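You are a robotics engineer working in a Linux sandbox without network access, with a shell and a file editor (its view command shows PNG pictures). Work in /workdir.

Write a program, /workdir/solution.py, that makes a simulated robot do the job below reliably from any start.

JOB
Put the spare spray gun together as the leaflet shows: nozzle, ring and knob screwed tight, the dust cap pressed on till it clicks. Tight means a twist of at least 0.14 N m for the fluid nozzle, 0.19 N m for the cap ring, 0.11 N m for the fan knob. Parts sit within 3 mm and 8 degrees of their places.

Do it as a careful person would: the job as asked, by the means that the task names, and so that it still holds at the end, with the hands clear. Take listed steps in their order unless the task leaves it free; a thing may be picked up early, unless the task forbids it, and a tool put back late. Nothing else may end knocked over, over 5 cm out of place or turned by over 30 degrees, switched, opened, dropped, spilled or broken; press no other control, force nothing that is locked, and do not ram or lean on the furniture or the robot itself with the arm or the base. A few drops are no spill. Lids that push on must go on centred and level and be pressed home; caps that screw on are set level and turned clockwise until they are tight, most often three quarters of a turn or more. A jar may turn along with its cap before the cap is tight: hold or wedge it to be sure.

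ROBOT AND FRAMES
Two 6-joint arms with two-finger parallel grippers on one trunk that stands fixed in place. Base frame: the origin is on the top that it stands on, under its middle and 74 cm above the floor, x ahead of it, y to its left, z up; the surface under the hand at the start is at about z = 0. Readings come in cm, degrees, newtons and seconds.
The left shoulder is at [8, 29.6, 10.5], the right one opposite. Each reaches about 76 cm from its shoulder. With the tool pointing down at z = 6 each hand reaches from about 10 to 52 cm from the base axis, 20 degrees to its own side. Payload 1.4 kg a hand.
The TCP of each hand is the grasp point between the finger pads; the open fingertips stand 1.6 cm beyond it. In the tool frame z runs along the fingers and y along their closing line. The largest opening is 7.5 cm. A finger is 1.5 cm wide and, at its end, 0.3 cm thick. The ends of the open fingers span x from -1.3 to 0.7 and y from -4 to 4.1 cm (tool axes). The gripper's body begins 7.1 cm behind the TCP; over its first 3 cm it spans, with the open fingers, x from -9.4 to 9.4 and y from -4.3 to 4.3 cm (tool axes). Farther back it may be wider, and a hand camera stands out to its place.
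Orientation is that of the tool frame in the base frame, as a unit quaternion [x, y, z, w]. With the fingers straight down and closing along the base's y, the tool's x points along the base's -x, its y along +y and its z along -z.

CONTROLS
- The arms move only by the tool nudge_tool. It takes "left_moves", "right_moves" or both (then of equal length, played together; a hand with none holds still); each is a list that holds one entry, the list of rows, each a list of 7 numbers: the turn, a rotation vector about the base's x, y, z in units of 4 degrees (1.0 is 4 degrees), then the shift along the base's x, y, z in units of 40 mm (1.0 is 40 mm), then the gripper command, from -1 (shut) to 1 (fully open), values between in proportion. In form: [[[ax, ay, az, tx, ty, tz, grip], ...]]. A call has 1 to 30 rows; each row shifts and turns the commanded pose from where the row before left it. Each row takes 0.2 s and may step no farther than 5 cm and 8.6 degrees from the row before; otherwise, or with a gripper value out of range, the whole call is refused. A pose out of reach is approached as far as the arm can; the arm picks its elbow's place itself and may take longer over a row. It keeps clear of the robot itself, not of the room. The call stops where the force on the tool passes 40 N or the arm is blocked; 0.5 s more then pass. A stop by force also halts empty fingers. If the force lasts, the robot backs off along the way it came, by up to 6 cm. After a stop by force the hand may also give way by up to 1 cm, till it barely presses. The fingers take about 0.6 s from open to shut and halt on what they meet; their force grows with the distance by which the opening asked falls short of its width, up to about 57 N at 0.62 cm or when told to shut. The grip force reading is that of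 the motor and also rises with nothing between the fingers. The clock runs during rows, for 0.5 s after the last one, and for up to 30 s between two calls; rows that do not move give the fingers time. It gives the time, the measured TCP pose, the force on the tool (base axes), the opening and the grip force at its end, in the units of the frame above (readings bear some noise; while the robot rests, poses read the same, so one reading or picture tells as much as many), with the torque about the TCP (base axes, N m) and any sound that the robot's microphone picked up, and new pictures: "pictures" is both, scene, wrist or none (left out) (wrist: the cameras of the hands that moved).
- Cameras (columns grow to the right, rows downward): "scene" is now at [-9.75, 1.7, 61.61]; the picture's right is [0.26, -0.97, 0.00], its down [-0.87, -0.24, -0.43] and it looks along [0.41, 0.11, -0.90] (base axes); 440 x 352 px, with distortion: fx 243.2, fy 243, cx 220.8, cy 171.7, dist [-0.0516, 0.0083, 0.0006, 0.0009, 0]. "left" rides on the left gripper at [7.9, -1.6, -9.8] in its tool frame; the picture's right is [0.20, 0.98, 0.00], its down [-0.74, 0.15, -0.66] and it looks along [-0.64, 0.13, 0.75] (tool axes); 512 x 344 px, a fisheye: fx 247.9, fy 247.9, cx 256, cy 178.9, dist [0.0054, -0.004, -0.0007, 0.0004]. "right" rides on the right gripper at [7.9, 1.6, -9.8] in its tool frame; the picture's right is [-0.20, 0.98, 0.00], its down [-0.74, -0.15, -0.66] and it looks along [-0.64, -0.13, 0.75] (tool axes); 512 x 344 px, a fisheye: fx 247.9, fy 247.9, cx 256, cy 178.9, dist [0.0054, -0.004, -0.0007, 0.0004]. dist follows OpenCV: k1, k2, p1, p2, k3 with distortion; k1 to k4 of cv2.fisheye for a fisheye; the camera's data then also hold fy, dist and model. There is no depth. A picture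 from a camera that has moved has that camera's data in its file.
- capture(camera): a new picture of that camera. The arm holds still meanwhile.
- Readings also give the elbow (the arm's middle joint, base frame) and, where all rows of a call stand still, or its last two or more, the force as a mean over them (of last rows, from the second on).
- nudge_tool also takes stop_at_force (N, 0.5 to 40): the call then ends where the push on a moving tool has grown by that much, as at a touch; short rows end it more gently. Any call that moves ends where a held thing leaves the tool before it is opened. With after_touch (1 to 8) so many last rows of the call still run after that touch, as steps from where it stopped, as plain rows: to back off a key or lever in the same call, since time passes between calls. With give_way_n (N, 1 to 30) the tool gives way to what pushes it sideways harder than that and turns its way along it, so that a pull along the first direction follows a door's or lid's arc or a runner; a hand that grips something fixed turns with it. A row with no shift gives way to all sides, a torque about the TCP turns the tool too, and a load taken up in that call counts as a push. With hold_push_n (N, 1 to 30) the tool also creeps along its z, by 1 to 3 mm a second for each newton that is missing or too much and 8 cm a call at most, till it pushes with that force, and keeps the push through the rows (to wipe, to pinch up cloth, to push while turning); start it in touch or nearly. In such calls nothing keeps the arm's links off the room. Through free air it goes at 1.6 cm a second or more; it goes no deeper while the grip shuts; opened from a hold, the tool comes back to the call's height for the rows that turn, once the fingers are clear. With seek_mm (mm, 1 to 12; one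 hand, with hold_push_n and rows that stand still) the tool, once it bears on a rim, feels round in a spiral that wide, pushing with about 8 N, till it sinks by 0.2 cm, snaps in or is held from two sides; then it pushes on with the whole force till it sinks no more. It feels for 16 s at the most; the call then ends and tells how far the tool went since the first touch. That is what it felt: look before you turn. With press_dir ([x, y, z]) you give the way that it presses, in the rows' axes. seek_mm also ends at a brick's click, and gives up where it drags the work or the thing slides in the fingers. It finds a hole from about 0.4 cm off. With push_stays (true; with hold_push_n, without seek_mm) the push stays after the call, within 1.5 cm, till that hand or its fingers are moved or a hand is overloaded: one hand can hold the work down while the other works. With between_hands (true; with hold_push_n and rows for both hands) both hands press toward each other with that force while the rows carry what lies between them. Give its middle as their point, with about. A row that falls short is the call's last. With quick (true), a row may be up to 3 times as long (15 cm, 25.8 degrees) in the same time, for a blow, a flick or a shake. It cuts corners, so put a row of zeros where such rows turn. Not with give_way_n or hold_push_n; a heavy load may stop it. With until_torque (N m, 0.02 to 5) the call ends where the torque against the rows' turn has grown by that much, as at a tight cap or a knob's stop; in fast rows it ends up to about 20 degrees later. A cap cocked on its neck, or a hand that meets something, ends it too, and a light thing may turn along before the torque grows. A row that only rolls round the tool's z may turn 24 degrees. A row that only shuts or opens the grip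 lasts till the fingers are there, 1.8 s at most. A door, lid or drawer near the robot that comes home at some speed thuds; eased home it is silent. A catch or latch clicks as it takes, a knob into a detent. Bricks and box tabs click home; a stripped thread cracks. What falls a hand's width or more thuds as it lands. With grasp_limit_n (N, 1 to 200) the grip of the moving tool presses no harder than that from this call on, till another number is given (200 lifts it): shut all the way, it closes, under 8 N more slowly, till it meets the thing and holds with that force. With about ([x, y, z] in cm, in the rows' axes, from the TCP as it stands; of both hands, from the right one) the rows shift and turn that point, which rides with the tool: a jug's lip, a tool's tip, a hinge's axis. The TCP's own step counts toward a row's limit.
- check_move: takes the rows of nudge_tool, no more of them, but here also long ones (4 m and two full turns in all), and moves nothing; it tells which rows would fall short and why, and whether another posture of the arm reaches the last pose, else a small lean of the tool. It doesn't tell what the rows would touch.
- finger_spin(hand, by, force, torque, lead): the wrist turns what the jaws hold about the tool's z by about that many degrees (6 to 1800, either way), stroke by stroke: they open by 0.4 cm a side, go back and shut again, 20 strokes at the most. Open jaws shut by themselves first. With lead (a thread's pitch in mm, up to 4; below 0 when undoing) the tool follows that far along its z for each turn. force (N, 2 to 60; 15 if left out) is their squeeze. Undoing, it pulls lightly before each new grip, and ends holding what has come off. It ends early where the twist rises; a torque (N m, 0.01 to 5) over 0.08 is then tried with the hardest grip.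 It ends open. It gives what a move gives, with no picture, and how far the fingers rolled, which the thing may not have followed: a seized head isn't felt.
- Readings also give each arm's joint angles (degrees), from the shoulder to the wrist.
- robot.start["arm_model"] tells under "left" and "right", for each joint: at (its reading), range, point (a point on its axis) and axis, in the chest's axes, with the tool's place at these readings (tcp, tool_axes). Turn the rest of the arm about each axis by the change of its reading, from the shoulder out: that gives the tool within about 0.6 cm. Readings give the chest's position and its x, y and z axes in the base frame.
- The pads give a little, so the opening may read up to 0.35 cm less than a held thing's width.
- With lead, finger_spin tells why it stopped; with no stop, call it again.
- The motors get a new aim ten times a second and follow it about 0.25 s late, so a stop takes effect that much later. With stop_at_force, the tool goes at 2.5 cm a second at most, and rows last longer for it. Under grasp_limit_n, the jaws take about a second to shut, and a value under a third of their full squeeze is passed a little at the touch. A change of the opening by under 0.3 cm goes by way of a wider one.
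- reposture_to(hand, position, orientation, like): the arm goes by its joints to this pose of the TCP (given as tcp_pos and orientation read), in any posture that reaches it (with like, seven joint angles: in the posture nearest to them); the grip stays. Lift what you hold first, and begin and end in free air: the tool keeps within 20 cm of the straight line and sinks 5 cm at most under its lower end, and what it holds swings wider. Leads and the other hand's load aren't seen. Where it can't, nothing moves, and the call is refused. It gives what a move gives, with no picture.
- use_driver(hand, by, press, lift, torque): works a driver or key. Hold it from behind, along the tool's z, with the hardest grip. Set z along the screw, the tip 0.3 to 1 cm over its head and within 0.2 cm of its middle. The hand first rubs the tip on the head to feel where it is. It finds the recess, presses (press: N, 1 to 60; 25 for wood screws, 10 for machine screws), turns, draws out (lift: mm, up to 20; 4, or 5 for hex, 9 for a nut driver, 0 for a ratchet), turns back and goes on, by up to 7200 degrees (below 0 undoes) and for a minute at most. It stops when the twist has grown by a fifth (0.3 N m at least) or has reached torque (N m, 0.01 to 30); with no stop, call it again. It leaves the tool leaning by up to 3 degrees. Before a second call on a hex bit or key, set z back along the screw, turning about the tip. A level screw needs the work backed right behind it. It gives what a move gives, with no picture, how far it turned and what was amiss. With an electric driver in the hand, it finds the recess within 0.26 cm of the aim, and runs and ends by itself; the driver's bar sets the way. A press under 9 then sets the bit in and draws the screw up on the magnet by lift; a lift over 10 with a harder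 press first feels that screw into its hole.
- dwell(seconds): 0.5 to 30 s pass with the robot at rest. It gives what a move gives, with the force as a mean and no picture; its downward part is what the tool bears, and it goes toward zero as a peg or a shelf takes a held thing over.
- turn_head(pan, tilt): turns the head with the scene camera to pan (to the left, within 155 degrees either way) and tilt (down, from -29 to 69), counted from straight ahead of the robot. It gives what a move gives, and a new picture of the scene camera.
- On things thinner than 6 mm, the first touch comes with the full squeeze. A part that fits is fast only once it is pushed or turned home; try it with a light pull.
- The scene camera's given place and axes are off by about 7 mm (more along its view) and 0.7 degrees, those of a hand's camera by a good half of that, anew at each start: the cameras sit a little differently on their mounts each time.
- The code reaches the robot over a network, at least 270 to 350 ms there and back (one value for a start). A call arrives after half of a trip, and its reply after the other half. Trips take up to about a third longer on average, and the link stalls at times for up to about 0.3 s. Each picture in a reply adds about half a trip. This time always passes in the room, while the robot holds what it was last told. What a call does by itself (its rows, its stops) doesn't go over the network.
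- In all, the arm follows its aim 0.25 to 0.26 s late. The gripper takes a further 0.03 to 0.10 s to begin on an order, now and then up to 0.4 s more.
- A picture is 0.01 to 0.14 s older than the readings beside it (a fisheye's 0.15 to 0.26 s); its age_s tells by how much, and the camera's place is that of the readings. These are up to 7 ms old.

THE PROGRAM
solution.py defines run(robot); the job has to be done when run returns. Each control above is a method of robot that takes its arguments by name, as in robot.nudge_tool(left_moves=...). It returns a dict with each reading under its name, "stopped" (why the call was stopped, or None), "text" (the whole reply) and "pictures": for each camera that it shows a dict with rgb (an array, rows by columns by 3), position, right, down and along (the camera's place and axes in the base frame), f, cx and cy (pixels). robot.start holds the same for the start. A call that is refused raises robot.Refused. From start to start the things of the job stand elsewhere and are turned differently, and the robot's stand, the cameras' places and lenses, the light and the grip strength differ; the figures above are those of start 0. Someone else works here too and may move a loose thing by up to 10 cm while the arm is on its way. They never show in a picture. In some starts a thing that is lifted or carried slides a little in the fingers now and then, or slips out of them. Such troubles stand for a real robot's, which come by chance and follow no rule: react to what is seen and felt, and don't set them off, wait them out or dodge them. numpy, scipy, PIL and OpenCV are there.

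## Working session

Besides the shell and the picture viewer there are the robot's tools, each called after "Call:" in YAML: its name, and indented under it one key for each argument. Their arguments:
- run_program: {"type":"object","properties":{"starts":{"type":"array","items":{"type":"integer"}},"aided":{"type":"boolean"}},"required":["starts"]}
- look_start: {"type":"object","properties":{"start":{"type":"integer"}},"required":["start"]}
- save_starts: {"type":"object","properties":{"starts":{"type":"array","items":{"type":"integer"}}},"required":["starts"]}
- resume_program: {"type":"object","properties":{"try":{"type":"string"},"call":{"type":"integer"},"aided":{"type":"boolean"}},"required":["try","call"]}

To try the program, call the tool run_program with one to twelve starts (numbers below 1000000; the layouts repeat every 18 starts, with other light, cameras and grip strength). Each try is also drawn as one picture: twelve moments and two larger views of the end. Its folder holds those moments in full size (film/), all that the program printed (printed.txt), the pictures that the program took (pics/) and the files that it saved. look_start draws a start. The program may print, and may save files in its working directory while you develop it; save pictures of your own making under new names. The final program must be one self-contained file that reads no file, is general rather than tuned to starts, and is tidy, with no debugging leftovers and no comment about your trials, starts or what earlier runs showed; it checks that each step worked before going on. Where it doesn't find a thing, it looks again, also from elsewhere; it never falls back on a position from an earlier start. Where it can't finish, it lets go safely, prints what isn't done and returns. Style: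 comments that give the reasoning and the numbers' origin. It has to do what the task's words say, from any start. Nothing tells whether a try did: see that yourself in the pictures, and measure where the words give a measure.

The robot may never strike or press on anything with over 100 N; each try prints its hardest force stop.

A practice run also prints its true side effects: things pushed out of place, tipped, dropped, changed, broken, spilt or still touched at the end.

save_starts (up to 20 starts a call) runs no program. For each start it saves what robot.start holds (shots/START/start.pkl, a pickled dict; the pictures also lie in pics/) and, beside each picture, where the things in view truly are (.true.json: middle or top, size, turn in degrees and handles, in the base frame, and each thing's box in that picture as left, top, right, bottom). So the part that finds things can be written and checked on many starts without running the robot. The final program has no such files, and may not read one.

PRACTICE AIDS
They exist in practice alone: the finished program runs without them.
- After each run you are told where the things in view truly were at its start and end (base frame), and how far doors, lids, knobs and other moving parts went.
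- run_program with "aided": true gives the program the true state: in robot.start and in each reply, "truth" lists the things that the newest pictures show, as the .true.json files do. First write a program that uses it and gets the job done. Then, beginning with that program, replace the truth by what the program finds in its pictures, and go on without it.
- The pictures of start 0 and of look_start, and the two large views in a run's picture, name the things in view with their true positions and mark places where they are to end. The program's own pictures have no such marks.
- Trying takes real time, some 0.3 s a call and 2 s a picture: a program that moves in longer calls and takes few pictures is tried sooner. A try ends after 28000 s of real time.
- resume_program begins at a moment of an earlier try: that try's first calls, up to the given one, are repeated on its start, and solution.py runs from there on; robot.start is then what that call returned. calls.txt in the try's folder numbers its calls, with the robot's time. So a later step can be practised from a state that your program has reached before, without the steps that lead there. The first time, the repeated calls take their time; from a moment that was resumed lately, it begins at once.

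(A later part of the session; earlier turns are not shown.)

```bash
cd /workdir && sed -n 230,450p src/k_job.py
```

```text
                    self.set_fitted(part, T)
                    if self.sits(part):
                        return self.set_fitted(part, part.upright(T[2, 3], bearing(T[:, 0])))
                    seen = True
        if not seen:
            self.set_fitted(part, None)
            self.miss(part, spot, fallen=True)
        raise Setback(f"the {part.name} does not sit as it should" if seen else f"the {part.name} is not on the gun")

    def sits(self, part):
        return self.fitted[part][2, 3] < part.past and lean_of(self.fitted[part]) < 6

    def regrip(self, part):
        """Grips a part on the gun where the hand can turn farthest. Gives arm, grip and range of headings."""
        options = [(min(span, 130) * leaning ** 0.5 * (0.8 if self.folded(arm) else 1), arm, pitch, stroke)
                   for arm, grips in self.gun_grips(part, self.fitted[part], 3).items()
                   for pitch, leaning, span, stroke in zip(PITCHES, LEANING, grips.spans, grips.strokes)]
        value, arm, pitch, (first, last) = max(options, key=lambda option: option[0])
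        if not value:
            raise Setback(f"no hand reaches the {part.name} on the gun")
        if not arm.calibrated:
            self.use(arm)
            return self.regrip(part)
        self.use(arm)
        first, last = first - 3, last + 3
        heading = self.first_heading(part, first) if part.turns and self.sits(part) else (first + last) / 2

        def grip(lift=0.0):
            T = self.gun @ self.fitted[part]
            return shifted(grip_on(part, T, squared_up(part, T, heading), pitch), lift * Z)

        arm.opening = 2 * part.radius + 1.2
        arm.go(grip(max(part.height, part.clear - part.seat) - part.tip + 1.2))
        self.look_at_gun(arm)
        arm.glide(grip())
        self.look_at_gun(arm)
        arm.settle(grip(), (0.07, 0.07, 0.07), 3)
        self.shut(arm, part, part.squeeze)
        return arm, inv(grip()) @ self.gun @ self.fitted[part], (first, last)

    def first_heading(self, part, limit):
        heading = squared_up(part, self.gun @ self.fitted[part], limit)
        return heading - 60 * (heading > limit + 7)

    def take_off(self, part):
        """Lifts a part that does not sit well off the gun, to put it on anew."""
        arm, _, _ = self.regrip(part)
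        arm.part, arm.held = part, inv(arm.tool) @ self.gun @ self.fitted[part]
        self.set_fitted(part, None)
        self.withdraw(arm)

    def horns_askew(self):
        """The leaflet has the air cap's horns in line with the FAN arm."""
        return wrap(bearing(self.fitted[AIR_CAP][:, 0]) - 90, 180)

    def align_horns(self):
        """Turns the air cap to within 3 degrees, which leaves 5 for what the later parts drag it round."""
        for _ in range(3):
            if abs(self.horns_askew()) < 3:
                return
            self.empty_hands()
            arm, _, _ = self.regrip(AIR_CAP)
            T, angle = self.fitted[AIR_CAP], -np.clip(self.horns_askew(), -25, 25)
            arm.glide(about(self.gun[:3, 3], Z * angle) @ arm.tool, free=False)
            self.set_fitted(AIR_CAP, AIR_CAP.upright(T[2, 3], bearing(T[:, 0]) + angle))
            self.let_go(arm, AIR_CAP)
            self.look_at_gun(arm)
        if abs(self.horns_askew()) > 6:
            raise Setback("the air cap's horns stay askew")

    # -- making it fast

    def twist(self, arm, part, held, first, last, **options):
        """Turns the gripped part clockwise from heading to heading, with 1 N on it. Tells whether that was stopped."""
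        before, T = arm.heading, self.fitted[part]
        headings = np.linspace(first, last, int((first - last) / 6) + 2)[1:]
        poses = [self.on_gun(part, held, T[2, 3] - 0.25, heading) for heading in headings]
        stopped = arm.play(arm.aims_for(arm.postures(poses, arm.q)), **options)
        turned = wrap(before - arm.heading - 150) + 150
        z = max(part.seat, T[2, 3] - (part.rest - part.seat) * turned / (360 * part.turns))
        self.set_fitted(part, part.upright(z, bearing(T[:, 0]) - turned))
        return stopped

    def resistance(self, arm, part):
        """The twist (N m) about the part's axis with which it holds the hand back."""
        return (arm.moment + np.cross(arm.tool[:3, 3] - apply(self.gun, part.axis), arm.force) / 100)[2]

    def tighten(self, arm, part, held, first, last):
        """Turns on in small steps with the hardest grip. Tells whether the twist reached twice what is asked.

        A single reading scatters by 0.1 N m, so the mean of two counts."""
        arm.set_fingers(0, grasp_limit_n=FULL_SQUEEZE)
        twists = [0.0]
        for goal in np.arange(first - 2.5, max(first - 50, last - 5), -2.5):
            self.twist(arm, part, held, goal + 2.5, goal)
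            twists.append(self.resistance(arm, part))
            if np.mean(twists[-2:]) > 2 * part.tight + IDLE_TWIST:
                return True
        return False

    def screw(self, part):
        """Runs the part down stroke by stroke, with a grip that slips before it can do harm, and tightens it."""
        arm, held, (first, last) = self.regrip(part)
        turned, thread = 0.0, 360 * part.turns

        def heading():
            return (first + last) / 2 + wrap(arm.heading - (first + last) / 2)

        while turned < thread + 720:
            start = heading()
            stopped = self.twist(arm, part, held, start, last, until_torque=1.3 * part.tight)
            tight = ((stopped or self.resistance(arm, part) > part.tight + IDLE_TWIST)
                     and self.tighten(arm, part, held, heading(), last))
            turned += max(start - heading(), 15)
            # Before the thread's end it may be the hand that has met something, unless a new stroke stops at once.
            if tight and (turned > thread - 45 or start - heading() < 30):
                break
            arm.opening = 2 * part.radius + 1.2
            back = self.first_heading(part, first)
            headings = np.linspace(heading(), back, int(abs(back - heading()) / 7.5) + 2)[1:]
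            arm.follow(arm.postures([self.on_gun(part, held, self.fitted[part][2, 3], h) for h in headings], arm.q))
            self.shut(arm, part, part.squeeze if turned < thread else FULL_SQUEEZE)
        self.let_go(arm, part)
        if tight and turned > thread - 45:
            self.look_at_gun(arm)
            return
        self.inspect(arm, part)
        if not tight and self.fitted[part][2, 3] > part.rest - 0.1:
            self.take_off(part)
        if not tight or self.fitted[part][2, 3] > part.seat + 0.15:
            raise Setback(f"the {part.name} is tight but not down" if tight else f"the {part.name} does not get tight")

    def press(self, part):
        """Presses the part down a little harder each time, once more after it has clicked; that takes some 11 N."""
        arm, _, _ = self.regrip(part)
        slack, arm.sounds = arm.aim.copy(), ""
        for force in (8, 14, 20, 26, 32):
            clicked = arm.heard_click
            arm.play([*np.linspace(arm.aim, slack + arm.give(-Z * force), 4)[1:]])
            if clicked:
                break
        self.let_go(arm, part)
        if not arm.heard_click:
            self.inspect(arm, part)
            if self.fitted[part][2, 3] > (part.rest + part.seat) / 2:
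                raise Setback(f"the {part.name} did not click")
        self.set_fitted(part, part.upright(part.seat))

    # -- the whole

    def withdraw(self, arm):
        """Rises straight out of whatever the hand is in, with its load if it has one."""
        if not arm.part and arm.opening == 0:
            arm.set_fingers(min(OPEN, arm.gap + SLACK))
        lifts = np.arange(0, 8.0, 0.5)
        postures, _ = arm.solve(np.array([shifted(arm.tool, lift * Z) for lift in lifts]), arm.q)
        clear = arm.clearance(postures, gap=0.0) > 1
        if not clear[0]:
            arm.glide(shifted(arm.tool, Z * lifts[clear.argmax() if clear.any() else -1]), 0.6)

    def complete(self, part):
        if part in self.fitted and not self.sits(part):
            self.take_off(part)
        if part not in self.fitted:
            if part in (RING, DUST_CAP):
                self.align_horns()
            self.put_on(self.fetch(part))
        if part.turns:
            self.screw(part)
        elif part is DUST_CAP:
            self.press(part)
        self.done.append(part)

    def recover(self):
        for arm in self.arms:
            for step in () if self.folded(arm) else (self.feel_load, self.withdraw):
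                self.attempt(step, arm)

    def feel_load(self, arm):
        """Rows that stand still give the fingers time to show whether they have lost their load."""
        arm.play([arm.aim] * 3)
        self.check_load(arm)

    def attempt(self, step, *arguments):
        try:
            step(*arguments)
            return True
        except (Setback, self.robot.Refused) as reason:
            print(reason)
            return False

    def persist(self, step, *arguments, tries):
        for _ in range(tries):
            if self.attempt(step, *arguments):
                return True
            self.recover()
        return False

    def empty_hands(self):
        for arm in self.arms:
            if arm.part:
                self.put_down(arm, self.gun_grips(arm.part, arm.part.upright(arm.part.rest), 3))

    def stand_clear(self):
        self.empty_hands()
        for arm in sorted(self.arms, key=self.folded):
            self.fold(arm)

    def work(self):
        if self.persist(self.look_round, tries=3):
            for part in PARTS:
                if not self.persist(self.complete, part, tries=10):
                    break
                print(f"the {part.name} is on")
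        self.persist(self.stand_clear, tries=3)
        missing = [part.name for part in PARTS if part not in self.done]
        print("not done: " + ", ".join(missing) if missing else "the gun is put together")


def run(robot):
    Job(robot).work()
```

```bash
cd /workdir && cat src/i_cell.py
```

```text
# ---------------------------------------------------------------- seeing the workplace

GUN_PIVOT = 13 * Z
FIXTURES = "gun", "leaflet", "pole", "plates"
STAND = [lathe([(5, 0), (5, 3)], "stand", 12, (-0.5, 0)), lathe([(2.5, 0), (2.5, 25)], "stand", 12, (-1.5, 0)),
         *(block((1.5, 10.5), (y - 11, y + 11), (0, 0.4), "stand") for y in (-30, 30))]
BOARD_ROOM = [box((-6, 6), (-3, 3), (0, 1)), pillar(0.4, (1, 2.4), (-3.1, 0)), pillar(0.4, (1, 2.4), (3.1, 0))]


def flat_distance(a, b):
    return np.linalg.norm((a - b)[..., :2], axis=-1)


class Cell:
    """The robot with all that it knows of the workplace."""

    def __init__(self, robot):
        self.robot, self.room, self.calibration = robot, Room(), Calibration()
        self.arms = left, right = [Arm(robot, side, self.room, self.calibration) for side in ("left", "right")]
        left.other, right.other = right, left
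        # The head's pole stands between the arms and leans back.
        self.room.put("pole", [pillar(5, (0, 4), (-0.5, 0)), pillar(3, (0, 25), (-1.5, 0)), pillar(6, (25, 70), (-5, 0))])
        self.room.put("plates", [box((2, 10), (y - 10.5, y + 10.5), (0, 0.4)) for y in (-30, 30)])
        self.leaflet = None
        self.places, self.sure = {}, {}     # the poses of the loose parts, and the scores with which they were seen
        self.fitted = {}                    # the poses, in the gun's frame, of the parts that are on it
        self.done = []                      # those of them that are finished
        self.missed_at = {part: [] for part in PARTS}
        # The heights at which each part may rest, and its leans; they grow when it is missed or falls.
        self.levels, self.leans = {part: [part.peg] for part in PARTS}, {part: [0] for part in PARTS}

    @property
    def gun(self):
        return on_table(*self.calibration.x[:3])

    # -- keeping track

    def note(self, part, T, score=1.0):
        self.places[part], self.sure[part] = T, score
        self.room.put(part.name, part.room, T)
        if all(washer in self.places and self.places[washer][2, 3] > 1 for washer in (BAFFLE, SEAL)):
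            a, b = self.places[BAFFLE][:3, 3], self.places[SEAL][:3, 3]
            if flat_distance(a, b) < 9:
                self.room.put("board", BOARD_ROOM, on_table(*(a + b)[:2] / 2, bearing(b - a)))

    def forget(self, part):
        self.places.pop(part, None)
        self.room.things.pop(part.name, None)

    def miss(self, part, spot, fallen=False):
        """The part is not where it was thought to be."""
        self.forget(part)
        self.missed_at[part] = [*([] if fallen else self.missed_at[part][-2:]), spot]
        self.levels[part] = sorted({0, *self.levels[part]}, reverse=True)
        if fallen:
            self.leans[part] = part.falls()

    def set_fitted(self, part, T):
        """Enters a part's pose on the gun; None takes it off."""
        self.fitted = {other: place for other, place in {**self.fitted, part: T}.items() if place is not None}
        self.room.put("stack", [(place @ other.room[0][0], *other.room[0][1:]) for other, place in self.fitted.items()],
                      self.gun)

    # -- pictures

    def robot_mask(self, picture, camera, arms):
        """The pixels that these arms may hide."""
        mask = np.zeros(picture.rgb.shape[:2], np.uint8)
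        for arm in arms:
            for middles, radii in arm.balls(arm.q[None]):
                seen = apply(inv(camera), middles[0])
                sizes = (1.25 * radii + 0.7) * picture.f[0] / np.linalg.norm(seen, axis=1)
                for pixel, size, depth in zip(picture.project(seen), sizes, seen[:, 2]):
                    if depth > 3:
                        cv2.circle(mask, tuple(pixel.astype(int)), int(size * 1.15), 1, -1)
        return mask > 0

    def find_fixtures(self, picture):
        """Finds the leaflet and the gun in a picture of the scene camera."""
        hidden = self.robot_mask(picture, picture.T, self.arms)
        leaflet, likeness = find_leaflet(picture, picture.T, hidden)
        gun, support = find_gun(picture, picture.T, hidden | covered(picture, inv(picture.T) @ leaflet, [LEAFLET]))
        if likeness < 0.45 or support < 0.45:
            return False
        self.leaflet = leaflet
        self.calibration.x[:3] = *gun[:2, 3], bearing(gun[:, 0])
        self.room.put("leaflet", LEAFLET_ROOM, leaflet)
        self.room.put("gun", GUN_ROOM, gun)
        return True

    def scenery(self, arm, *without):
        """What may hide something from this hand's camera, as (pieces, pose in the camera's frame)."""
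        view = inv(arm.camera)
        things = {"hand": (fingers(round(arm.gap, 1)), inv(arm.mount)), "gun": (GUN, view @ self.gun)}
        things.update({part: (part.pieces, view @ T) for part, T in self.places.items()})
        things.update({part: (part.pieces, view @ self.gun @ T) for part, T in self.fitted.items()})
        if arm.part:
            things[arm.part] = arm.part.pieces, inv(arm.mount) @ arm.held
        return [thing for name, thing in things.items() if name not in without]

    def view(self, picture, arm=None):
        """A picture of the scene camera, or of this arm's, with all masked that is known to be no loose part."""
        camera = arm.camera if arm else picture.T
        view = inv(camera)
        scenery = [(GUN, view @ self.gun), ([LEAFLET], view @ self.leaflet), (STAND, view)]
        scenery += [(part.pieces, view @ self.gun @ T) for part, T in self.fitted.items()]
        scenery += [(fingers(round(arm.gap, 1)), inv(arm.mount))] if arm else []
        hidden = self.robot_mask(picture, camera, [arm.other] if arm else self.arms)
        for pieces, T in scenery:
            hidden |= covered(picture, T, pieces, 3 if arm else 2)
        return View(picture, camera, scenery, hidden)

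    def free_spots(self, spots):
        loose = [name for name in self.room.things if name not in FIXTURES]
        return self.room.distance(spots * (1, 1, 0), ["table", *loose]) > 0.5

    def sight_fingers(self, arm, picture):
        """The blades' outline tells how the camera sits on the hand."""
        pieces, prior, pivot = fingers(round(arm.gap, 1)), inv(arm.mount), arm.mount[:3, 3]
        dark = np.clip((90 - picture.rgb.mean(-1)) / 30, 0, 1)
        start = slide_to_edges(picture, pieces, prior, reach=20, likeness={"finger": dark})
        fit = Fit(picture, pieces, inv(arm.nominal_mount), np.full(6, 0.5), pivot=pivot, start=start, reach=8)
        noise = 2 * fit.cov + np.diag(vec(0.04, 0.04, 0.04, 0.15, 0.15, 0.15) ** 2)
        return fit.support > 0.75 and self.calibration.update(lambda: difference(inv(arm.mount), fit.T, pivot), noise)

    def sight_gun(self, arm, picture, reach=6):
        """Fits the gun in a hand's picture, within reach (px) or else somewhat farther, and corrects the calibration.

        The finished parts count as pieces of it: from over its top, they may be all that shows."""
        def expected():
            return inv(arm.camera) @ self.gun

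        gun = GUN + [solid.placed(self.fitted[part]) for part in self.done for solid in part.solids]
        others = self.scenery(arm, "gun", *self.done)
        for reach in (reach, 2 * reach + 6)[:1 + (reach < 20)]:
            start = expected()
            if reach > 8:
                start = slide_to_edges(picture, gun, start, others, reach, {"brass": brass_likeness(picture)})
                start = Fit(picture, gun, expected(), (2, 2, 2, 4, 4, 4), others, GUN_PIVOT, start, reach=9).T
            spread = vec(2, 2, 2, 4, 4, 4) if reach > 8 else vec(0.4, 0.4, 0.4, 1.2, 1.2, 1.2)
            fit = Fit(picture, gun, expected(), spread, others, GUN_PIVOT, start, reach=5)
            noise = fit.cov + np.diag(vec(0.01, 0.01, 0.01, 0.08, 0.08, 0.08) ** 2)
            if fit.support > 0.7 and fit.count > 80 and self.calibration.update(
                    lambda: difference(expected(), fit.T, GUN_PIVOT), noise):
                self.room.put("gun", GUN_ROOM, self.gun)
                return True
        return False

    def survey(self, view, trust=1.0):
        """Notes every loose part that a view shows better than it was seen, or clearly elsewhere."""
        for part in PARTS:
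            if part in self.fitted:
                continue
            score, T = view.find(part, self.levels[part], self.free_spots, self.leans[part])
            if score < (0.55 if part is NOZZLE else 0.3):
                continue
            # Where it was missed, only a clear sight counts.
            if score * trust < 0.75 and any(flat_distance(T[:3, 3], spot) < 2.5 for spot in self.missed_at[part]):
                continue
            elsewhere = part in self.places and flat_distance(T[:3, 3], self.places[part][:3, 3]) > 3
            if part not in self.places or score * trust > self.sure[part] or (elsewhere and score > 0.85 and part is not NOZZLE):
                self.note(part, T, score * trust)

    def sight_part(self, view, part, radius):
        """Fits a loose part from close by, within a radius (cm) of where it was seen last. Gives (score, pose)."""
        T = self.places[part]
        middle = apply(T, part.middle)
        level = min(self.levels[part], key=lambda z: abs(z - part.lowest(T)))
        spins = range(0, part.period or 1, 30)
        best = view.match(part, part.resting(T[:3, :3], vec(*middle[:2], level)), spins, min(radius, 1.3) / part.radius, True)
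        if radius > 1 and (best[0] < 0.8 or len(self.leans[part]) > 1):
            near = view.find(part, self.levels[part], lambda spots: flat_distance(spots, middle) < radius, self.leans[part])
            best = max(best, near, key=lambda found: found[0])
        return best

    def sight_load(self, arm, picture):
        """Fits the part in the fingers. They fix it along their closing line, and let it slide and swivel between them."""
        part, closing, others = arm.part, arm.held[1, :3], self.scenery(arm, arm.part)
        axes = np.array([np.cross(closing, Z), closing, Z]).T
        spread = turned_spread(axes, (0.4, 0.05, 0.3, 0.5, 3, 8 if part is AIR_CAP else 0.5))
        known = inv(arm.mount) @ arm.held

        def fitted_from(change):
            return Fit(picture, part.pieces, moved(known, change, part.middle), spread, others, part.middle, reach=5)

        fit = fitted_from(np.zeros(6))
        changes = [np.r_[0, 0, 0, Z * spin] for spin in (-60, -30, 30, 60, 90) if part is AIR_CAP]
        if fit.support < 0.85:
            changes += [np.r_[axes @ (ahead, 0, up), closing * swivel]
                        for ahead, up in ((0, 0), (0, -0.4), (0, -0.8), (0, 0.4), (0.4, 0), (-0.4, 0)) for swivel in (0, -14, 14)]
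        other = max(map(fitted_from, changes), key=lambda fit: fit.evidence, default=fit)
        if other.evidence > fit.evidence + 0.05 * fit.count:
            fit = other
        if fit.support < 0.6:
            return False
        # Its distance comes from its size in the picture, to about 1 mm; while it stays put, the looks are averaged.
        change = difference(known, fit.T, part.middle)
        stayed = np.linalg.norm(change[:3]) < 0.25 and np.linalg.norm(change[3:]) < 4
        arm.held = arm.mount @ moved(known, change * (0.5 if stayed else 1), part.middle)
        return True

    def sight_fitted(self, arm, picture, part):
        """The pose of a part that was put on the gun, in the gun's frame; None if it does not show there."""
        view, others = inv(arm.camera) @ self.gun, self.scenery(arm, part)
        yaw, yaw_spread = bearing(self.fitted[part][:, 0]), 8 if part.period else 0.1

        def best(starts, spread):
            return max((Fit(picture, part.pieces, view @ T, spread, others, part.middle, reach=3) for T in starts),
                       key=lambda fit: fit.evidence)

        fit = best([part.upright(z, yaw) for z in np.arange(part.seat, part.mouth + 0.3, 0.3)],
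                   (0.04, 0.04, 0.3, 1.5, 1.5, yaw_spread))
        if fit.support < 0.95:
            # It may hang cocked on a rim. That has more freedom to fit anything, so it has to fit clearly better.
            level = part.upright((part.rest + part.mouth) / 2, yaw)
            cocked = best([level @ pose(R=turn(lean)) for lean in circle(20, 0, 6)],
                          (0.3, 0.3, 0.3, 10, 10, 2 * yaw_spread))
            if cocked.evidence > fit.evidence + 0.09 * fit.count and lean_of(inv(view) @ cocked.T) > 9:
                fit = cocked
        return inv(view) @ fit.T if fit.support > 0.65 else None

    def sight_horns(self, arm, picture):
        """The air cap turns at a touch, even under the ring, so its bearing is kept up to date while it shows."""
        if AIR_CAP in self.done and DUST_CAP not in self.fitted:
            view, T = inv(arm.camera) @ self.gun, self.fitted[AIR_CAP]
            fit = Fit(picture, AIR_CAP.pieces, view @ T, (0.04, 0.04, 0.05, 0.5, 0.5, 3), self.scenery(arm, AIR_CAP),
                      AIR_CAP.middle, reach=3)
            if fit.support > 0.7:
                self.set_fitted(AIR_CAP, AIR_CAP.upright(T[2, 3], bearing((inv(view) @ fit.T)[:, 0])))

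    # -- looking round

    def folded(self, arm):
        return np.abs(arm.q - FOLDED).max() < 5

    def fold(self, arm):
        if not self.folded(arm):
            arm.travel(FOLDED)

    def head_picture(self, pan=None):
        for arm in self.arms:
            self.fold(arm)
        reply = self.robot.capture(camera="scene") if pan is None else self.robot.turn_head(pan=pan, tilt=62)
        return Picture(reply["pictures"]["scene"])

    def look_round(self):
        """Finds the gun and the leaflet, and what parts the head sees with the arms stretched out and folded."""
        picture, pans = Picture(self.robot.start["pictures"]["scene"]), [None, 0, 30, -30]
        while self.leaflet is None and not self.find_fixtures(picture):
            if not pans:
                raise Setback("the gun or the leaflet was not found")
            picture = self.head_picture(pans.pop(0))
        self.survey(self.view(picture), 0.5)
        self.survey(self.view(self.head_picture()), 0.5)
        self.use(min(self.arms, key=lambda arm: flat_distance(arm.chain.base, self.gun[:3, 3])))

    def face(self, arm, spot, side, back, pitch):
        """Takes the hand so far back from a spot, turned by side from the way the arm reaches out, if it can.

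        A spot that is far from this arm is faced from farther off, and more from the front."""
        out = bearing(spot - arm.chain.base)
        tries = [(out + side * share, back + more) for more in range(0, 30, 3) for share in (1, 0.7, 0.4)]
        postures, room = arm.solve(np.array([pose(spot - turn(Z * heading) @ X * distance, hand_axes(heading, pitch))
                                             for heading, distance in tries]))
        good = (room > 3) & (arm.clearance(postures) > 3)
        if good.any():
            arm.travel(postures[good][0], margin=3)
        return good.any()

    def use(self, arm):
        """Makes an arm the working one. The first time, it looks at the gun, and the table round it, from five sides."""
        self.fold(arm.other)
        if arm.calibrated:
            return
        seen, arm.opening = 0, OPEN
        for height, *stance in ((22, 0, 11, 28), (19, 50, 9, 22), (11, 20, 16, 30), (19, -50, 9, 22),
                                (22, -15, 6, 35), (22, 30, 12, 30), (13, -30, 14, 30)):
            if seen == 5 or not self.face(arm, apply(self.gun, height * Z), *stance):
                continue
            picture = arm.picture()
            if seen < 3:
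                self.sight_fingers(arm, picture)
            seen += self.sight_gun(arm, picture, (36, 16, 10)[min(seen, 2)])
            if seen > 1:
                self.survey(self.view(picture, arm), 0.9)
        if seen < 3:
            raise Setback(f"the {arm.side} hand's camera did not find the gun")
        arm.calibrated = True

    def look_at_gun(self, arm):
        picture = arm.picture()
        self.sight_gun(arm, picture)
        self.sight_horns(arm, picture)
        return picture

    def lookouts(self, arm, spots):
        """Postures from which a hand can look at the table, and how well (0 to 1) each shows each spot."""
        inward = -np.sign(arm.chain.base[1])
        poses = [pose(arm.chain.base + turn(Z * out) @ X * reach + Z * height, hand_axes(out + aside, pitch))
                 for out in inward * np.arange(-50, 101, 25) for reach in (20, 30, 40) for aside in (-70, 0, 70)
                 for height, pitch in ((8, -15), (13, 10), (24, 25))]
        postures, room = arm.solve(np.array(poses))
        postures = postures[(room > 3) & (arm.clearance(postures, gap=OPEN) > 3)]
        lens, shows = Picture(self.robot.start["pictures"][arm.side]), []
        for camera in arm.tools(postures) @ arm.mount:
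            view = inv(camera)
            seen = apply(view, spots)
            screens = [(fingers(OPEN), inv(arm.mount)), (GUN, view @ self.gun), ([LEAFLET], view @ self.leaflet)]
            distance = np.linalg.norm(seen, axis=1)
            in_sight = lens.inside(lens.project(seen), 25) & (first_hit(screens, unit(seen))[0] > distance)
            shows.append(in_sight * ramp(distance, 48, 22))
        return postures, np.array(shows)

    def search(self, part):
        """Looks for a part, each time from where most shows of the spots that are still likely."""
        spots = grid((8, 59, 2.5), (-50, 51, 2.5), (1, 2))
        # Others move a thing by up to 10 cm, and most things that fall come to rest as near.
        likely = 0.02 + sum(np.exp(-(flat_distance(spots, spot) / 12) ** 4) for spot in self.missed_at[part])
        likely = likely * self.free_spots(spots)
        options = [(arm, *option) for arm in self.arms for option in zip(*self.lookouts(arm, spots))]
        for look in range(14):
            if look == 2:
                self.survey(self.view(self.head_picture()), 0.5)
            if look == 5:
                self.levels[part], self.leans[part] = sorted({part.peg, 0}), part.falls()
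            if part in self.places:
                return
            # The other arm is brought out only for a much better view.
            gains = [shows @ likely * (0.6 if self.folded(arm) else 1) for arm, _, shows in options]
            arm, posture, shows = options.pop(int(np.argmax(gains)))
            self.use(arm)
            arm.opening = OPEN
            arm.travel(posture)
            self.survey(self.view(arm.picture(), arm), 0.9)
            likely = likely * (1 - 0.75 * shows)
        if part not in self.places:
            raise Setback(f"the {part.name} was not found")
```

```bash
cd /workdir/tmp && ls ../ | head -40; ls -d ../*/016* 2>/dev/null | head -3; cat d.sh; cat j4.py; cat dev.py | head -120
```

```text
__pycache__
build.sh
pics
runs
shots
solution.py
src
start0
tmp
../runs/016_start0
../runs/016_start1
../runs/016_start10
#!/bin/bash
# d.sh run from to  (call numbers)
awk -v a=$2 -v b=$3 '{n=substr($1,2)+0} n>=a && n<=b' /workdir/runs/$1/dbg.txt | sed 's/  */ /g; s/\[ /[/g; s/ \]/]/g; s/fwd,side,z //; s/ centre.*//; s/stopped //' | cut -c1-${4:-190}
from v import *
L=loadlog(sys.argv[1]); a,b=int(sys.argv[2]),int(sys.argv[3])
for i,(n,kw,r) in enumerate(L['calls']):
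    if a<=i+1<=b and n!='capture':
        side=[k[:-6] for k in kw if k.endswith('_moves')]
        if not side: print(i+1,n); continue
        side=side[0]; rows=np.array(kw[side+'_moves'][0])
        t=r['text']; notes=[l for l in t.split('\n') if not any(l.startswith(k) for k in ('left_','right_','time_s','chest','head','truth'))]
        print(i+1,side[0],len(rows),'d',(rows[:,3:6].sum(0)*4).round(1),'p',r[side+'_tcp_pos'],'q',np.delete(r[side+'_joint angles'],2),' '.join(notes)[:int(sys.argv[4]) if len(sys.argv)>4 else 200])


# ================= development wrapper
import pickle, time, traceback, functools
DEV = dict(globals().get("DEV", {}))
class Logged:
    def __init__(self, robot):
        self._r, self.start, self.Refused, self.log = robot, robot.start, robot.Refused, []
        self.t = 0
    def __getattr__(self, name):
        f = getattr(self._r, name)
        def call(**kw):
            r = f(**kw); self.log.append((name, kw, r)); self.t = r.get("time_s", self.t); return r
        return call
    def save(self, extra=None):
        def slim(r):
            r = dict(r); r['pictures'] = {k: {**v, 'rgb': cv2.imencode('.png', np.ascontiguousarray(v['rgb']))[1]} for k, v in (r.get('pictures') or {}).items()}
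            return r
        pickle.dump(dict(start=slim(self.start), calls=[(n, kw, slim(r)) for n, kw, r in self.log], extra=extra), open('log.pkl', 'wb'))

_J = [None]
def say(*a):
    r = _J[0].robot
    with open("dbg.txt", "a") as f:
        _print(f"[{len(r.log)} {r.t:.0f}s]", *a, file=f)
_print = print
def print(*a):
    say("PRINT", *a)

def truth(name):
    r = _J[0].robot
    for _, _, rep in r.log[::-1] + [(0, 0, r.start)]:
        t = rep.get("truth") or []
        for x in (t["things"] if isinstance(t, dict) else t):
            if x["name"] == name:
                return f"TRUE {x['centre']} foot {x['foot_top_z'][0]} yaw {x['yaw']} tilt {x['tilt']}"
    return ""

def pstr(T, part):
    return "None" if T is None else f"{apply(T, part.middle)} foot {T[2,3]:.2f} lean {lean_of(T):.0f} yaw {bearing(T[:,0]):.0f}"

class Dev(Job):
    shots = []
    def keep(self, arm, what, part, **k):
        self.shots.append(dict(call=len(self.robot.log), side=arm.side, what=what, part=part and part.name, tool=arm.tool, mount=arm.mount,
                               gun=self.gun, held=arm.held, place=self.places.get(part), gap=arm.gap,
                               fitted={p.name: T for p, T in self.fitted.items()}) | k)
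    def off(self, arm, part, held):
        D = inv(self.gun) @ arm.tool @ held
        h = turn(Z * (arm.heading - bearing(self.gun[:, 0])))
        return f"fwd,side,z {(D[:3, 3] - part.axis) @ h} lean {np.degrees(D[:3, 2] @ h)[:2]} yaw {bearing(D[:, 0]):.0f} F {arm.force} gap {arm.gap}"
    def use(self, arm):
        was = arm.calibrated; super().use(arm)
        if not was: say("calibrated", arm.side, "gun", self.calibration.x[:3], {p.name[-5:]: (T[:2, 3].round(0).tolist(), round(float(self.sure[p]), 2)) for p, T in self.places.items()})
    def plan_pick(self, part, T, at_gun):
        r = super().plan_pick(part, T, at_gun); say("  plan", part.name, f"{r[0]:.2g}", r[1].side, f"heading {r[2]:.0f} pitch {r[3]}", pstr(T, part)); return r
    def search(self, part):
        say("search", part.name); super().search(part); say("  found", pstr(self.places[part], part), round(self.sure[part], 2), truth(part.name))
    def take(self, arm, part, heading, pitch):
        self._arm = arm; say("take", part.name); super().take(arm, part, heading, pitch)
    def sight_part(self, view, part, radius):
        s, T = super().sight_part(view, part, radius); self.keep(self._arm, "table", part, place=self.places[part] if T is None else T)
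        say(f"  look {s:.2f}", pstr(T, part), truth(part.name)); return s, T
    def sight_gun(self, arm, picture, reach=6):
        before = inv(arm.tool) @ self.gun; ok = super().sight_gun(arm, picture, reach)
        d = difference(before, inv(arm.tool) @ self.gun, 17 * Z)
        if not ok or np.abs(d[:3]).max() > 0.15: say("  gun", ok, d)
        return ok
    def sight_load(self, arm, picture):
        before = arm.held; ok = super().sight_load(arm, picture); self.keep(arm, "held", arm.part)
        say("  load", ok, "change", difference(before, arm.held, arm.part.middle), self.off(arm, arm.part, arm.held) if arm.tool[2, 3] > 11 else arm.gap, truth(arm.part.name)); return ok
    def sight_fitted(self, arm, picture, part):
        T = super().sight_fitted(arm, picture, part)
        self.keep(arm, "after", part, **({} if T is None else dict(fitted={p.name: t for p, t in (self.fitted | {part: T}).items()})))
        say("  sits", part.name, pstr(T, part), truth(part.name)); return T
    def lower(self, arm, over):
        follow = arm.follow
        def logged(postures, **k):
            try: follow(postures, **k)
            finally: say("    star" if len(postures) > 9 else "    sink", self.off(arm, arm.part, arm.held))
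        arm.follow = logged
        say("    from", self.off(arm, arm.part, arm.held))
        try: super().lower(arm, over)
        finally: del arm.follow
    def sight_horns(self, arm, picture):
        super().sight_horns(arm, picture)
        if AIR_CAP in self.done and DUST_CAP not in self.fitted: say(f"  horns {self.horns_askew():.1f} gun y {bearing(self.gun[:, 1]):.0f}", truth("air cap"))
    turned = dict.fromkeys(PARTS, 0.0)
    def screw(self, part):
        try: super().screw(part)
        finally: say("  screwed", part.name, pstr(self.fitted.get(part), part), truth(part.name))
    def shut(self, arm, part, squeeze):
        try: super().shut(arm, part, squeeze)
        finally:
            if part not in self.fitted or abs(arm.gap - part.width) > 0.2: say("  shut", arm.gap, squeeze, "F", arm.force)
    def put_down(self, arm, at_gun):
        part = arm.part; say("put down", part.name); super().put_down(arm, at_gun); say("  at", pstr(self.places[part], part))
    def regrip(self, part):
        r = super().regrip(part); say("regrip", part.name, r[0].side, "pitch", round(lean_of(r[1]) - 180), np.round(r[2]), "gap", r[0].gap); return r
    def take_off(self, part):
        say("take off", part.name); super().take_off(part)
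    def twist(self, arm, part, held, first, last, **o):
        b = arm.heading; r = super().twist(arm, part, held, first, last, **o); self.turned[part] += wrap(b - arm.heading - 150) + 150
        say(f"  twist {first:.0f}>{last:.0f} at {arm.heading:.0f} total {self.turned[part]:.0f} M {self.resistance(arm, part):.2f}", self.off(arm, part, held), "STOP" if r and "torque" in r else r or "", arm.sounds); return r
    def press(self, part):
        try: super().press(part)
        finally: say("  sounds", [a.sounds for a in self.arms], truth("air cap"))

def run(robot):
    np.set_printoptions(precision=2, suppress=True, linewidth=250)
    robot = Logged(robot)
    job = _J[0] = globals().get("Trial", Dev)(robot)
    try:
        job.work()
    except Exception:
        say(traceback.format_exc()); _print(traceback.format_exc()[-400:])
    say("end"); _print("time", robot.t, "calls", len(robot.log))
    robot.save(job.shots)
```

```bash
cd /workdir && cat src/c_shapes.py && cat src/g_find.py
```

```text
# ---------------------------------------------------------------- the hand

def nominal_mount(side):
    """The hand camera's pose in the tool's frame, as the robot's description gives it."""
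    s = 1 if side == "left" else -1
    right, along = unit(vec(0.203 * s, 0.979, 0)), unit(vec(-0.643, 0.1333 * s, 0.754))
    down = unit(np.cross(along, right))
    return pose((7.88, -1.6 * s, -9.77), np.array([np.cross(down, along), down, along]).T)


@lru_cache
def fingers(gap):
    """The two blades in the tool's frame; sizes are from their outlines in the hand cameras."""
    pieces = []
    for side in (1, -1):
        def section(z, front, back, inner, outer, back_outer):
            return [(x, side * (gap / 2 + y), z)
                    for x, y in ((front, inner), (front, outer), (back, inner), (back, back_outer))]
        tip = section(1.6, 0.4, -0.62, 0.03, 0.16, 0.16) + section(1.3, 0.7, -0.84, 0.03, 0.2, 0.17)
        bend = section(-1.17, 0.7, -2.66, 0.0, 0.62, 0.3)
        root = section(-4.3, 0.7, -4.96, 0.15, 1.84, 0.6)
        pieces += [Solid(tip + bend, "finger"), Solid(bend + root, "finger")]
    return pieces + [block((-9.4, 1), (-7, 7), (-10, -3.8), "finger", traced=False)]


TIP_BALLS = 12


def hand_balls(gap, camera):
    """Balls (x, y, z, radius) that cover the blades, tips first, the slides, the motor and the camera on its rod."""
    blade = [(0.2, 0.1, 1.3, 0.3), (-0.5, 0.1, 1.2, 0.3), (0.2, 0.2, 0, 0.45), (-1.3, 0.2, 0, 0.45),
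             (0.1, 0.4, -1.5, 0.6), (-2.3, 0.3, -1.5, 0.6), (0, 0.8, -3, 0.8), (-3.3, 0.6, -3, 0.8),
             (-0.2, 1.2, -5, 1.2), (-2.6, 1.2, -5, 1.2), (-5, 1, -5, 1.2),
             (-0.4, 1.2, -7, 1.4), (-3, 1.2, -7, 1.4), (-5.8, 1.2, -7, 1.4), (-8.6, 0.8, -7, 1.3)]
    balls = [(x, side * (gap / 2 + y), z, r) for x, y, z, r in blade for side in (1, -1)]
    balls += [(x, y, -8.6, 1.9) for x in (-8, -5.5, -3, -0.6) for y in (-2.7, 0, 2.7)]
    balls += [(-4.4, 0, z, 3.3) for z in (-12, -15, -18)] + [(-8.4, 0, -11, 1.8)]
    balls += [(x, camera[1], -11.5, 0.9) for x in (1, 3, 5, 7)]
    return np.array(balls + [(*(camera + (1.0, 0, -1.1)), 2.3)])


# ---------------------------------------------------------------- the gun and the leaflet

# The gun's frame: z up its axis from the table, x away from the labels, the FAN arm along -y.
# All sizes were measured by fitting these shapes to hand-camera pictures from many sides.
HEAD_TOP, POST_TOP, NEEDLE_TOP = 15.2, 17.2, 18.3
STUD, ARM_TOP, STUD_TOP = vec(0, -6.62, 0), 12.0, 13.2


def label(x, ys, zs):
    return Mark([(x, ys[0], zs[0]), (x, ys[1], zs[0]), (x, ys[1], zs[1]), (x, ys[0], zs[1])], -X, "label")


GUN = [block((-4.5, 4.5), (-6, 6), (0, 0.65), "iron", 0.08),
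       block((-3.2, 3.2), (-3.4, 3.4), (0, 4.75), "iron", 0.4),
       lathe([(2.08, 4.7), (2.08, 7.8)], "black"),
       block((-2.61, 2.61), (-2.61, 2.61), (7.8, 13.2), "brass", 0.28),
       lathe([(1.89, 13.2), (1.89, HEAD_TOP)], "steel"),
       lathe([(0.46, HEAD_TOP), (0.46, POST_TOP)], "steel", 16),
       lathe([(0.1, POST_TOP), (0.1, NEEDLE_TOP)], "steel", 8, traced=False),
       block((-1.4, 1.4), (-8.05, -2.3), (9.2, ARM_TOP), "steel", 0.2),
       lathe([(0.32, ARM_TOP), (0.32, STUD_TOP)], "steel", 12, at=STUD),
       block((2.6, 4.2), (-1.9, 1.9), (9, 12.5), "pipes", traced=False),
       label(-2.63, (-2, 2), (9.9, 11.08))]
GUN_ROOM = [box((-4.5, 4.5), (-6, 6), (0, 1)), box((-3.5, 3.5), (-3.5, 3.5), (0, 4.8)), pillar(2.2, (4, 8)),
            box((-2.7, 4.4), (-2.7, 2.7), (7.8, 13.2)), box((-1.5, 1.5), (-8.1, 0), (9.2, ARM_TOP)),
            pillar(0.35, (ARM_TOP, STUD_TOP), STUD), pillar(1.9, (13, HEAD_TOP)), pillar(0.5, (15, NEEDLE_TOP))]

# The leaflet's frame: x along its lower edge, y toward its back. The sheet is 42 x 30 cm and leans
# by 30 degrees on a foot. Its print, from dark (#) to blank (.), is what the search looks for.
LEAFLET = Solid([(x, y, z) for x in (-21, 21) for y, z in ((-9.65, 0), (5.5, 26.5), (6, 26.5), (9.65, 0))], "paper")
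LEAFLET_ROOM = [box((-21, 21), (0, 30.6), (-0.4, 0), pose((0, -9.65, 0), turn(X * 60))),
                box((-21, 21), (-1, 9.7), (0, 14))]
LEAFLET_PRINT = (
    ".+.+++.++..+.+++.++..++.++................",
    ".+++.+++++.+++++++...+++++................",
    ".+.......#....+#+#.....+.#....+++#....+#+.",
    ".+.......+...+++++...+...+...+++++...++#+.",
    "...+#+....................................",
    "...###++..................................",
    "...###++...+##......+.......#+......##....",
    "..+####.....+.......+.......+.......#+....",
    ".+######...+++.....+##......++......++....",
    "...++++...++#+++...+##+....+##+....+#++...",
    ".........++++++++.+++++++.+++++....++++++.",
    ".#....##+#....##+#....##+........+++.+++..",
    ".+...++++....+++.+...+.+...+#+............",
    ".................+.........+##............",
    "...+#+......++...+..+......###+#+######+..",
    "...###+....+##...#..#+.....###+#+#####+#+.",
    "...+##......#+...++.+.....+####..######+..",
    "...+##+....+##...+++++...+######..........",
    "..+#+++++..+##+..+++++....+++##...........",
    "+++++++++.++++++++++.+++++++++++++++++++++",
)


# ---------------------------------------------------------------- finding things

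def on_table(x, y, heading):
    return pose((x, y, 0), turn(Z * heading))


def onto_plane(picture, camera, pixels, z):
    """Where the rays of these pixels meet the level plane at height z."""
    rays = picture.rays(pixels) @ camera[:3, :3].T
    return camera[:3, 3] + rays * ((z - camera[2, 3]) / np.minimum(rays[..., 2], -1e-3))[..., None]


def brass_likeness(picture):
    r, g, b = np.moveaxis(cv2.GaussianBlur(picture.rgb, (0, 0), 0.8), -1, 0)
    warm = (r + g) / 2
    return np.clip(((warm - b) / (warm + 10) - 0.22) / 0.15, 0, 1) * (g > 0.65 * r)


def placed_points(points, places):
    """Points of a thing, for many places (x, y, heading) on the table."""
    c, s = (f(np.radians(places[:, 2:])) for f in (np.cos, np.sin))
    x, y, z = points.T
    return np.stack([places[:, :1] + c * x - s * y, places[:, 1:2] + s * x + c * y, np.tile(z, (len(places), 1))], -1)


def grid(*ranges):
    return np.stack(np.meshgrid(*[np.arange(*r) for r in ranges], indexing="ij"), -1).reshape(-1, len(ranges))


def find_leaflet(picture, camera, hidden):
    """The leaflet's pose and how well its print correlates there. hidden marks the robot's pixels."""
    shade = np.array([["#+.".index(c) for c in row] for row in LEAFLET_PRINT], np.float32)
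    row, column = np.indices(shade.shape)
    up = 30.4 - 1.5 * (row + 0.5)
    face = np.stack([column - 20.5, -9.65 + 0.5 * up, 0.866 * up], -1)
    view = inv(camera)

    def scores(places, blur, stride):
        grey = cv2.GaussianBlur(picture.rgb.mean(-1), (0, 0), blur)
        model = cv2.GaussianBlur(shade, (0, 0), blur / 3)[::stride, ::2].ravel()
        pixels = picture.project(apply(view, placed_points(face[::stride, ::2].reshape(-1, 3), places)))
        u, v = np.moveaxis(np.clip(np.rint(pixels), 0, picture.size - 1).astype(int), -1, 0)
        seen = picture.inside(pixels, 0) & ~hidden[v, u]
        n = seen.sum(1, keepdims=True) + 1e-6
        a, b = ((w - (w * seen).sum(1, keepdims=True) / n) * seen for w in (grey[v, u], model))
        return (a * b).sum(1) / np.sqrt((a * a).sum(1) * (b * b).sum(1) + 1e-6) * (n[:, 0] / len(model)) ** 0.3

    places = grid((30, 80, 2.0), (-50, 60, 2.0), (-150, -20, 6.0))
    coarse = np.concatenate([scores(chunk, 3.5, 2) for chunk in np.array_split(places, 20)])
    best = (-1, None)
    for place in places[np.argsort(-coarse)[:8]]:
        for step, blur in ((1, 2.2), (0.5, 1.2), (0.25, 1.2)):
            near = place + grid((-2, 3), (-2, 3), (-2, 3)) * vec(1, 1, 2) * step
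            score = scores(near, blur, 1)
            place = near[score.argmax()]
        best = max(best, (score.max(), place), key=lambda found: found[0])
    return on_table(*best[1]), best[0]


def find_gun(picture, camera, hidden):
    """The gun's pose and the support of its outline: it is sought under each patch of brass colour."""
    brass = brass_likeness(picture) * ~hidden
    count, _, stats, middles = cv2.connectedComponentsWithStats((brass > 0.5).astype(np.uint8))
    grey = picture.rgb.mean(-1)
    likeness = {"brass": brass, "iron": np.clip(2.2 - 2.2 * grey / np.median(grey), 0, 1)}
    view, best = inv(camera), (None, 0.0)
    for i in np.argsort(-stats[1:, cv2.CC_STAT_AREA])[:4] + 1:
        spot = onto_plane(picture, camera, middles[i], 10.5)
        for heading in range(-90, 121, 15):
            prior = view @ on_table(*spot[:2], heading)
            start = slide_to_edges(picture, GUN, prior, reach=5, likeness=likeness)
            fit = Fit(picture, GUN, prior, (2, 2, 0.8, 0.7, 0.7, 10), start=start, reach=4)
            brass_edge = fit.contour.materials == "brass"
            inside = picture.sample(fit.contour.pixels - 2 * fit.contour.normals, brass)[brass_edge]
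            score = fit.support * (0.5 + 0.5 * min(1, 2 * inside.sum() / max(len(inside), 1)))
            if score > best[1]:
                T = camera @ fit.T
                best = on_table(T[0, 3], T[1, 3], bearing(T[:, 0])), score
    return best


def covered(picture, T, pieces, grow=0):
    """The pixels of a shape whose pose in the camera's frame is T."""
    mask = np.zeros(picture.rgb.shape[:2], np.uint8)
    for piece in pieces:
        corners = piece.outline(inv(T)[:3, 3]) if isinstance(piece, Solid) else piece.points
        if len(corners) < 16:
            corners = np.linspace(corners, np.roll(corners, -1, 0), 6, endpoint=False, axis=1).reshape(-1, 3)
        seen = apply(T, corners)
        pixels = np.rint(picture.project(seen[seen[:, 2] > -0.3 * np.linalg.norm(seen, axis=1)])).astype(np.int32)
        if len(pixels) > 2:
            cv2.fillPoly(mask, [pixels], 1)
    return cv2.dilate(mask, np.ones((2 * grow + 1,) * 2)) > 0


def ramp(value, low, high):
    return np.clip((value - low) / (high - low), 0, 1)


# Hue (degrees), its tolerance, and the saturations from which a colour begins to count and counts fully.
# They were measured against the table's colour.
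HUES = {"blue": (-105, 25, 0.08, 0.18), "red": (28, 11, 0.2, 0.35), "yellow": (74, 13, 0.17, 0.28),
        "gold": (70, 14, 0.05, 0.12), "brown": (45, 13, 0.06, 0.13)}
WORK_AREA = vec(2, -60), vec(64, 60)


class View:
    """A picture from a known place, in which to find parts. Its colours are taken against the table's.

    scenery: the known things, as (pieces, pose in the camera's frame); hidden: the pixels that they cover."""

    def __init__(self, picture, camera, scenery, hidden):
        self.picture, self.camera, self.scenery = picture, camera, scenery
        self.pixels = np.moveaxis(np.indices(hidden.shape)[::-1], 0, -1).astype(float)
        self.rays = picture.rays(self.pixels[::2, ::2]) @ camera[:3, :3].T
        self.shown = ~hidden & picture.inside(self.pixels, 0)
        soft = cv2.GaussianBlur(picture.rgb, (0, 0), 0.7) + 6
        samples = soft[::2, ::2][self.over_table(0)[1]]
        samples = np.log(samples if len(samples) > 200 else soft[self.shown])
        table = np.median(samples, 0)
        for width in (0.08, 0.04, 0.025):
            d = samples - table
            weight = np.exp(-0.5 * (d.var(1) * 3 / width ** 2 + (d.mean(1) / 0.25) ** 2)) + 1e-12
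            table = weight @ samples / weight.sum()
        colour = soft / np.exp(table).astype(np.float32)
        self.level = colour.mean(-1)
        r, g, b = np.moveaxis(colour, -1, 0) / (3 * self.level)
        self.hue, self.saturation = np.degrees(np.arctan2((r + g) / 2 - b, r - g)), np.hypot((r + g) / 2 - b, r - g)
        small = np.clip(np.where(self.shown, self.level, 0.9)[::3, ::3] * 128, 0, 255).astype(np.uint8)
        around = cv2.medianBlur(small, 25 if picture.fisheye else 9).astype(np.float32) / 128
        self.contrast = self.level / cv2.resize(around + 0.01, hidden.shape[::-1])
        # Things have crisp edges; the table and the shadows on it have none.
        shade = np.log(self.level + 0.15)
        self.detail = cv2.GaussianBlur(np.abs(cv2.GaussianBlur(shade, (0, 0), 0.7) - cv2.GaussianBlur(shade, (0, 0), 1.8)), (0, 0), 1)
        self.board = self.likeness("brown")
        self.bare = ramp(self.saturation, 0.06, 0.035) * ramp(self.level, 0.35, 0.5) * ramp(self.level, 1.35, 1.2)

    def over_table(self, z):
        """For every other pixel: its spot at height z, and whether that shows and is within the arms' reach."""
        spots = self.camera[:3, 3] + self.rays * ((z - self.camera[2, 3]) / np.minimum(self.rays[..., 2:], -1e-3))
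        return spots, self.shown[::2, ::2] & np.all((spots[..., :2] > WORK_AREA[0]) & (spots[..., :2] < WORK_AREA[1]), -1)

    def likeness(self, colour, on_peg=False):
        if colour in HUES:
            hue, width, low, high = HUES[colour]
            return ramp(np.abs(wrap(self.hue - hue)), 1.6 * width, 0.8 * width) * ramp(self.saturation, low, high)
        plain = ramp(self.saturation, 0.1, 0.05)
        if colour == "black":
            return plain * ramp(self.level, 0.55, 0.35)
        if colour == "white":
            if not on_peg:
                return plain * ramp(self.contrast, 1.1, 1.3)
            return ramp(self.saturation, 0.13, 0.07) * ramp(self.level, 0.45, 0.75) * self.board_outline()
        return ramp(self.detail, 0.005, 0.02)

    def board_outline(self):
        """The pixels within the outline of the largest patch of the peg board's colour."""
        mask = np.zeros(self.shown.shape, np.uint8)
        patches = cv2.findContours(((self.board > 0.5) & self.shown).astype(np.uint8), cv2.RETR_EXTERNAL, cv2.CHAIN_APPROX_SIMPLE)[0]
        if patches:
            cv2.fillPoly(mask, [cv2.convexHull(max(patches, key=cv2.contourArea))], 1)
        return cv2.erode(mask, np.ones((3, 3)))

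    def blobs(self, part, z, allowed):
        """Spots where a patch of the part's size has its colour and the surroundings have not, best first."""
        spots, usable = self.over_table(z + part.height / 2)
        usable[usable] = allowed(spots[usable])
        spots, (u, v) = spots[usable], self.pixels[::2, ::2][usable].T
        size = np.sqrt(part.radius * (part.radius + part.height) / 2) * self.picture.f[0]
        size = size / np.linalg.norm(spots - self.camera[:3, 3], axis=1)
        likeness, shown = self.likeness(part.colour, z > 1), self.shown | (part is NOZZLE)
        sums = [cv2.integral(image.astype(np.float32)) for image in (likeness * shown, shown)]

        def total(half):
            u0, u1 = (np.clip(np.rint(u + 0.5 + s * half), 0, self.picture.size[0]).astype(int) for s in (-1, 1))
            v0, v1 = (np.clip(np.rint(v + 0.5 + s * half), 0, self.picture.size[1]).astype(int) for s in (-1, 1))
            return np.array([s[v1, u1] - s[v0, u1] - s[v1, u0] + s[v0, u0] for s in sums])

        halo = 3 * (part is NOZZLE)
        inner, outer = total(0.8 * size + halo / 3), total(1.7 * size + 1.5 * halo) - total(1.1 * size + halo)
        response = inner[0] / (0.7 * inner[1] + 0.3 * (1.6 * size) ** 2 + 1) - outer[0] / (outer[1] + 1)
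        while len(response) and response.max() > 0.12:
            best = response.argmax()
            yield spots[best] * (1, 1, 0) + z * Z
            response[np.hypot(u - u[best], v - v[best]) < 2 * size[best]] = 0

    def match(self, part, T, spins=(0,), doubt=0.45, expected=False):
        """Fits the part near a pose, from starts that are spun about the vertical. Gives a score (0 to 1) and the pose.

        doubt: how far off (in the part's radii) it may be; expected: it was seen there before.
        The score weighs its edges, and its colour inside against outside."""
        view, fits, raised = inv(self.camera), [], part.lowest(T) > 1.4
        likeness, middle, lying = self.likeness(part.colour, raised), apply(T, part.middle), abs(T[2, 2]) < 0.5
        size = part.radius * self.picture.f[0] / np.linalg.norm(middle - self.camera[:3, 3])
        for spin in spins if size > 9 or lying else spins[:1]:
            spun = about(middle, Z * spin) @ T
            start = slide_to_edges(self.picture, part.pieces, view @ spun, self.scenery, int(size * doubt) + 2,
                                   {part.colour: likeness * (part is not NOZZLE)})
            spread = turned_spread(spun[:3, :3].T, (3, 3, 0.2, 0.7, 0.7, 20 if part.period or lying else 0.1))
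            spread[5, 5] += 30 ** 2 * (lying and part is AIR_CAP)
            fits.append(Fit(self.picture, part.pieces, view @ spun, spread, self.scenery, part.middle, start, reach=3))
        fit = max(fits, key=lambda fit: fit.evidence)
        away = cv2.distanceTransform((~covered(self.picture, fit.T, part.solids)).astype(np.uint8), cv2.DIST_L2, 3)
        inside, rim = self.shown & (away == 0), self.shown & (away > 1.5) & (away < 0.3 * size + 3.5)
        holes = [piece for piece in part.pieces if piece.material == "hole" and piece.faces(inv(fit.T)[:3, 3])]
        body = inside & ~covered(self.picture, fit.T, holes)
        if min(body.sum(), rim.sum()) < 5:
            return 0.0, None
        ground = (self.board if raised else np.maximum(self.bare, self.board * (part.lowest(T) > 0.4)))[rim].mean()
        score = (fit.support * ramp(inside.sum() / size ** 2 / (1 + part.height / part.radius), 0.12, 0.75)
                 * ramp(ground, 0.1, 0.5 if raised else 0.8))
        if part is NOZZLE:
            # Its colour is nearly the table's, so it has to be the one crisp thing in smooth surroundings.
            beyond = (away > 4) & (away < 0.4 * size + 7) & (self.shown | (not expected))
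            around = np.percentile(np.r_[self.detail[beyond], 0], 50 if expected else 85)
            score *= ramp(around / np.percentile(self.detail[inside], 70), 0.7, 0.3)
            score *= ramp(inside.sum() / size ** 2, 1.5, 2.5) * ramp(self.saturation[inside].mean(), 0.07, 0.045)
            score *= ramp(np.median(self.contrast[inside]), 0.35, 0.5)
        else:
            score *= ramp(likeness[body].mean() - likeness[rim].mean(), 0, 0.35 if part is SEAL else 0.6)
        return score, self.camera @ fit.T

    def find(self, part, levels, allowed, leans=(0,)):
        """The best (score, pose) for the part resting at one of these levels and leans, on a spot that is allowed."""
        best = 0.0, None
        for z in levels:
            for spot, _ in zip(self.blobs(part, z, allowed), range(6 if len(leans) == 1 else 3)):
                for lean in leans if z < 1.4 else [0]:
                    spins = range(0, 360 if lean % 180 else part.period or 1, 30)
                    found = self.match(part, part.resting(turn(Y * lean), spot), spins)
                    best = max(best, found, key=lambda found: found[0])
                if best[0] > 0.8:
                    return best
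        return best
```

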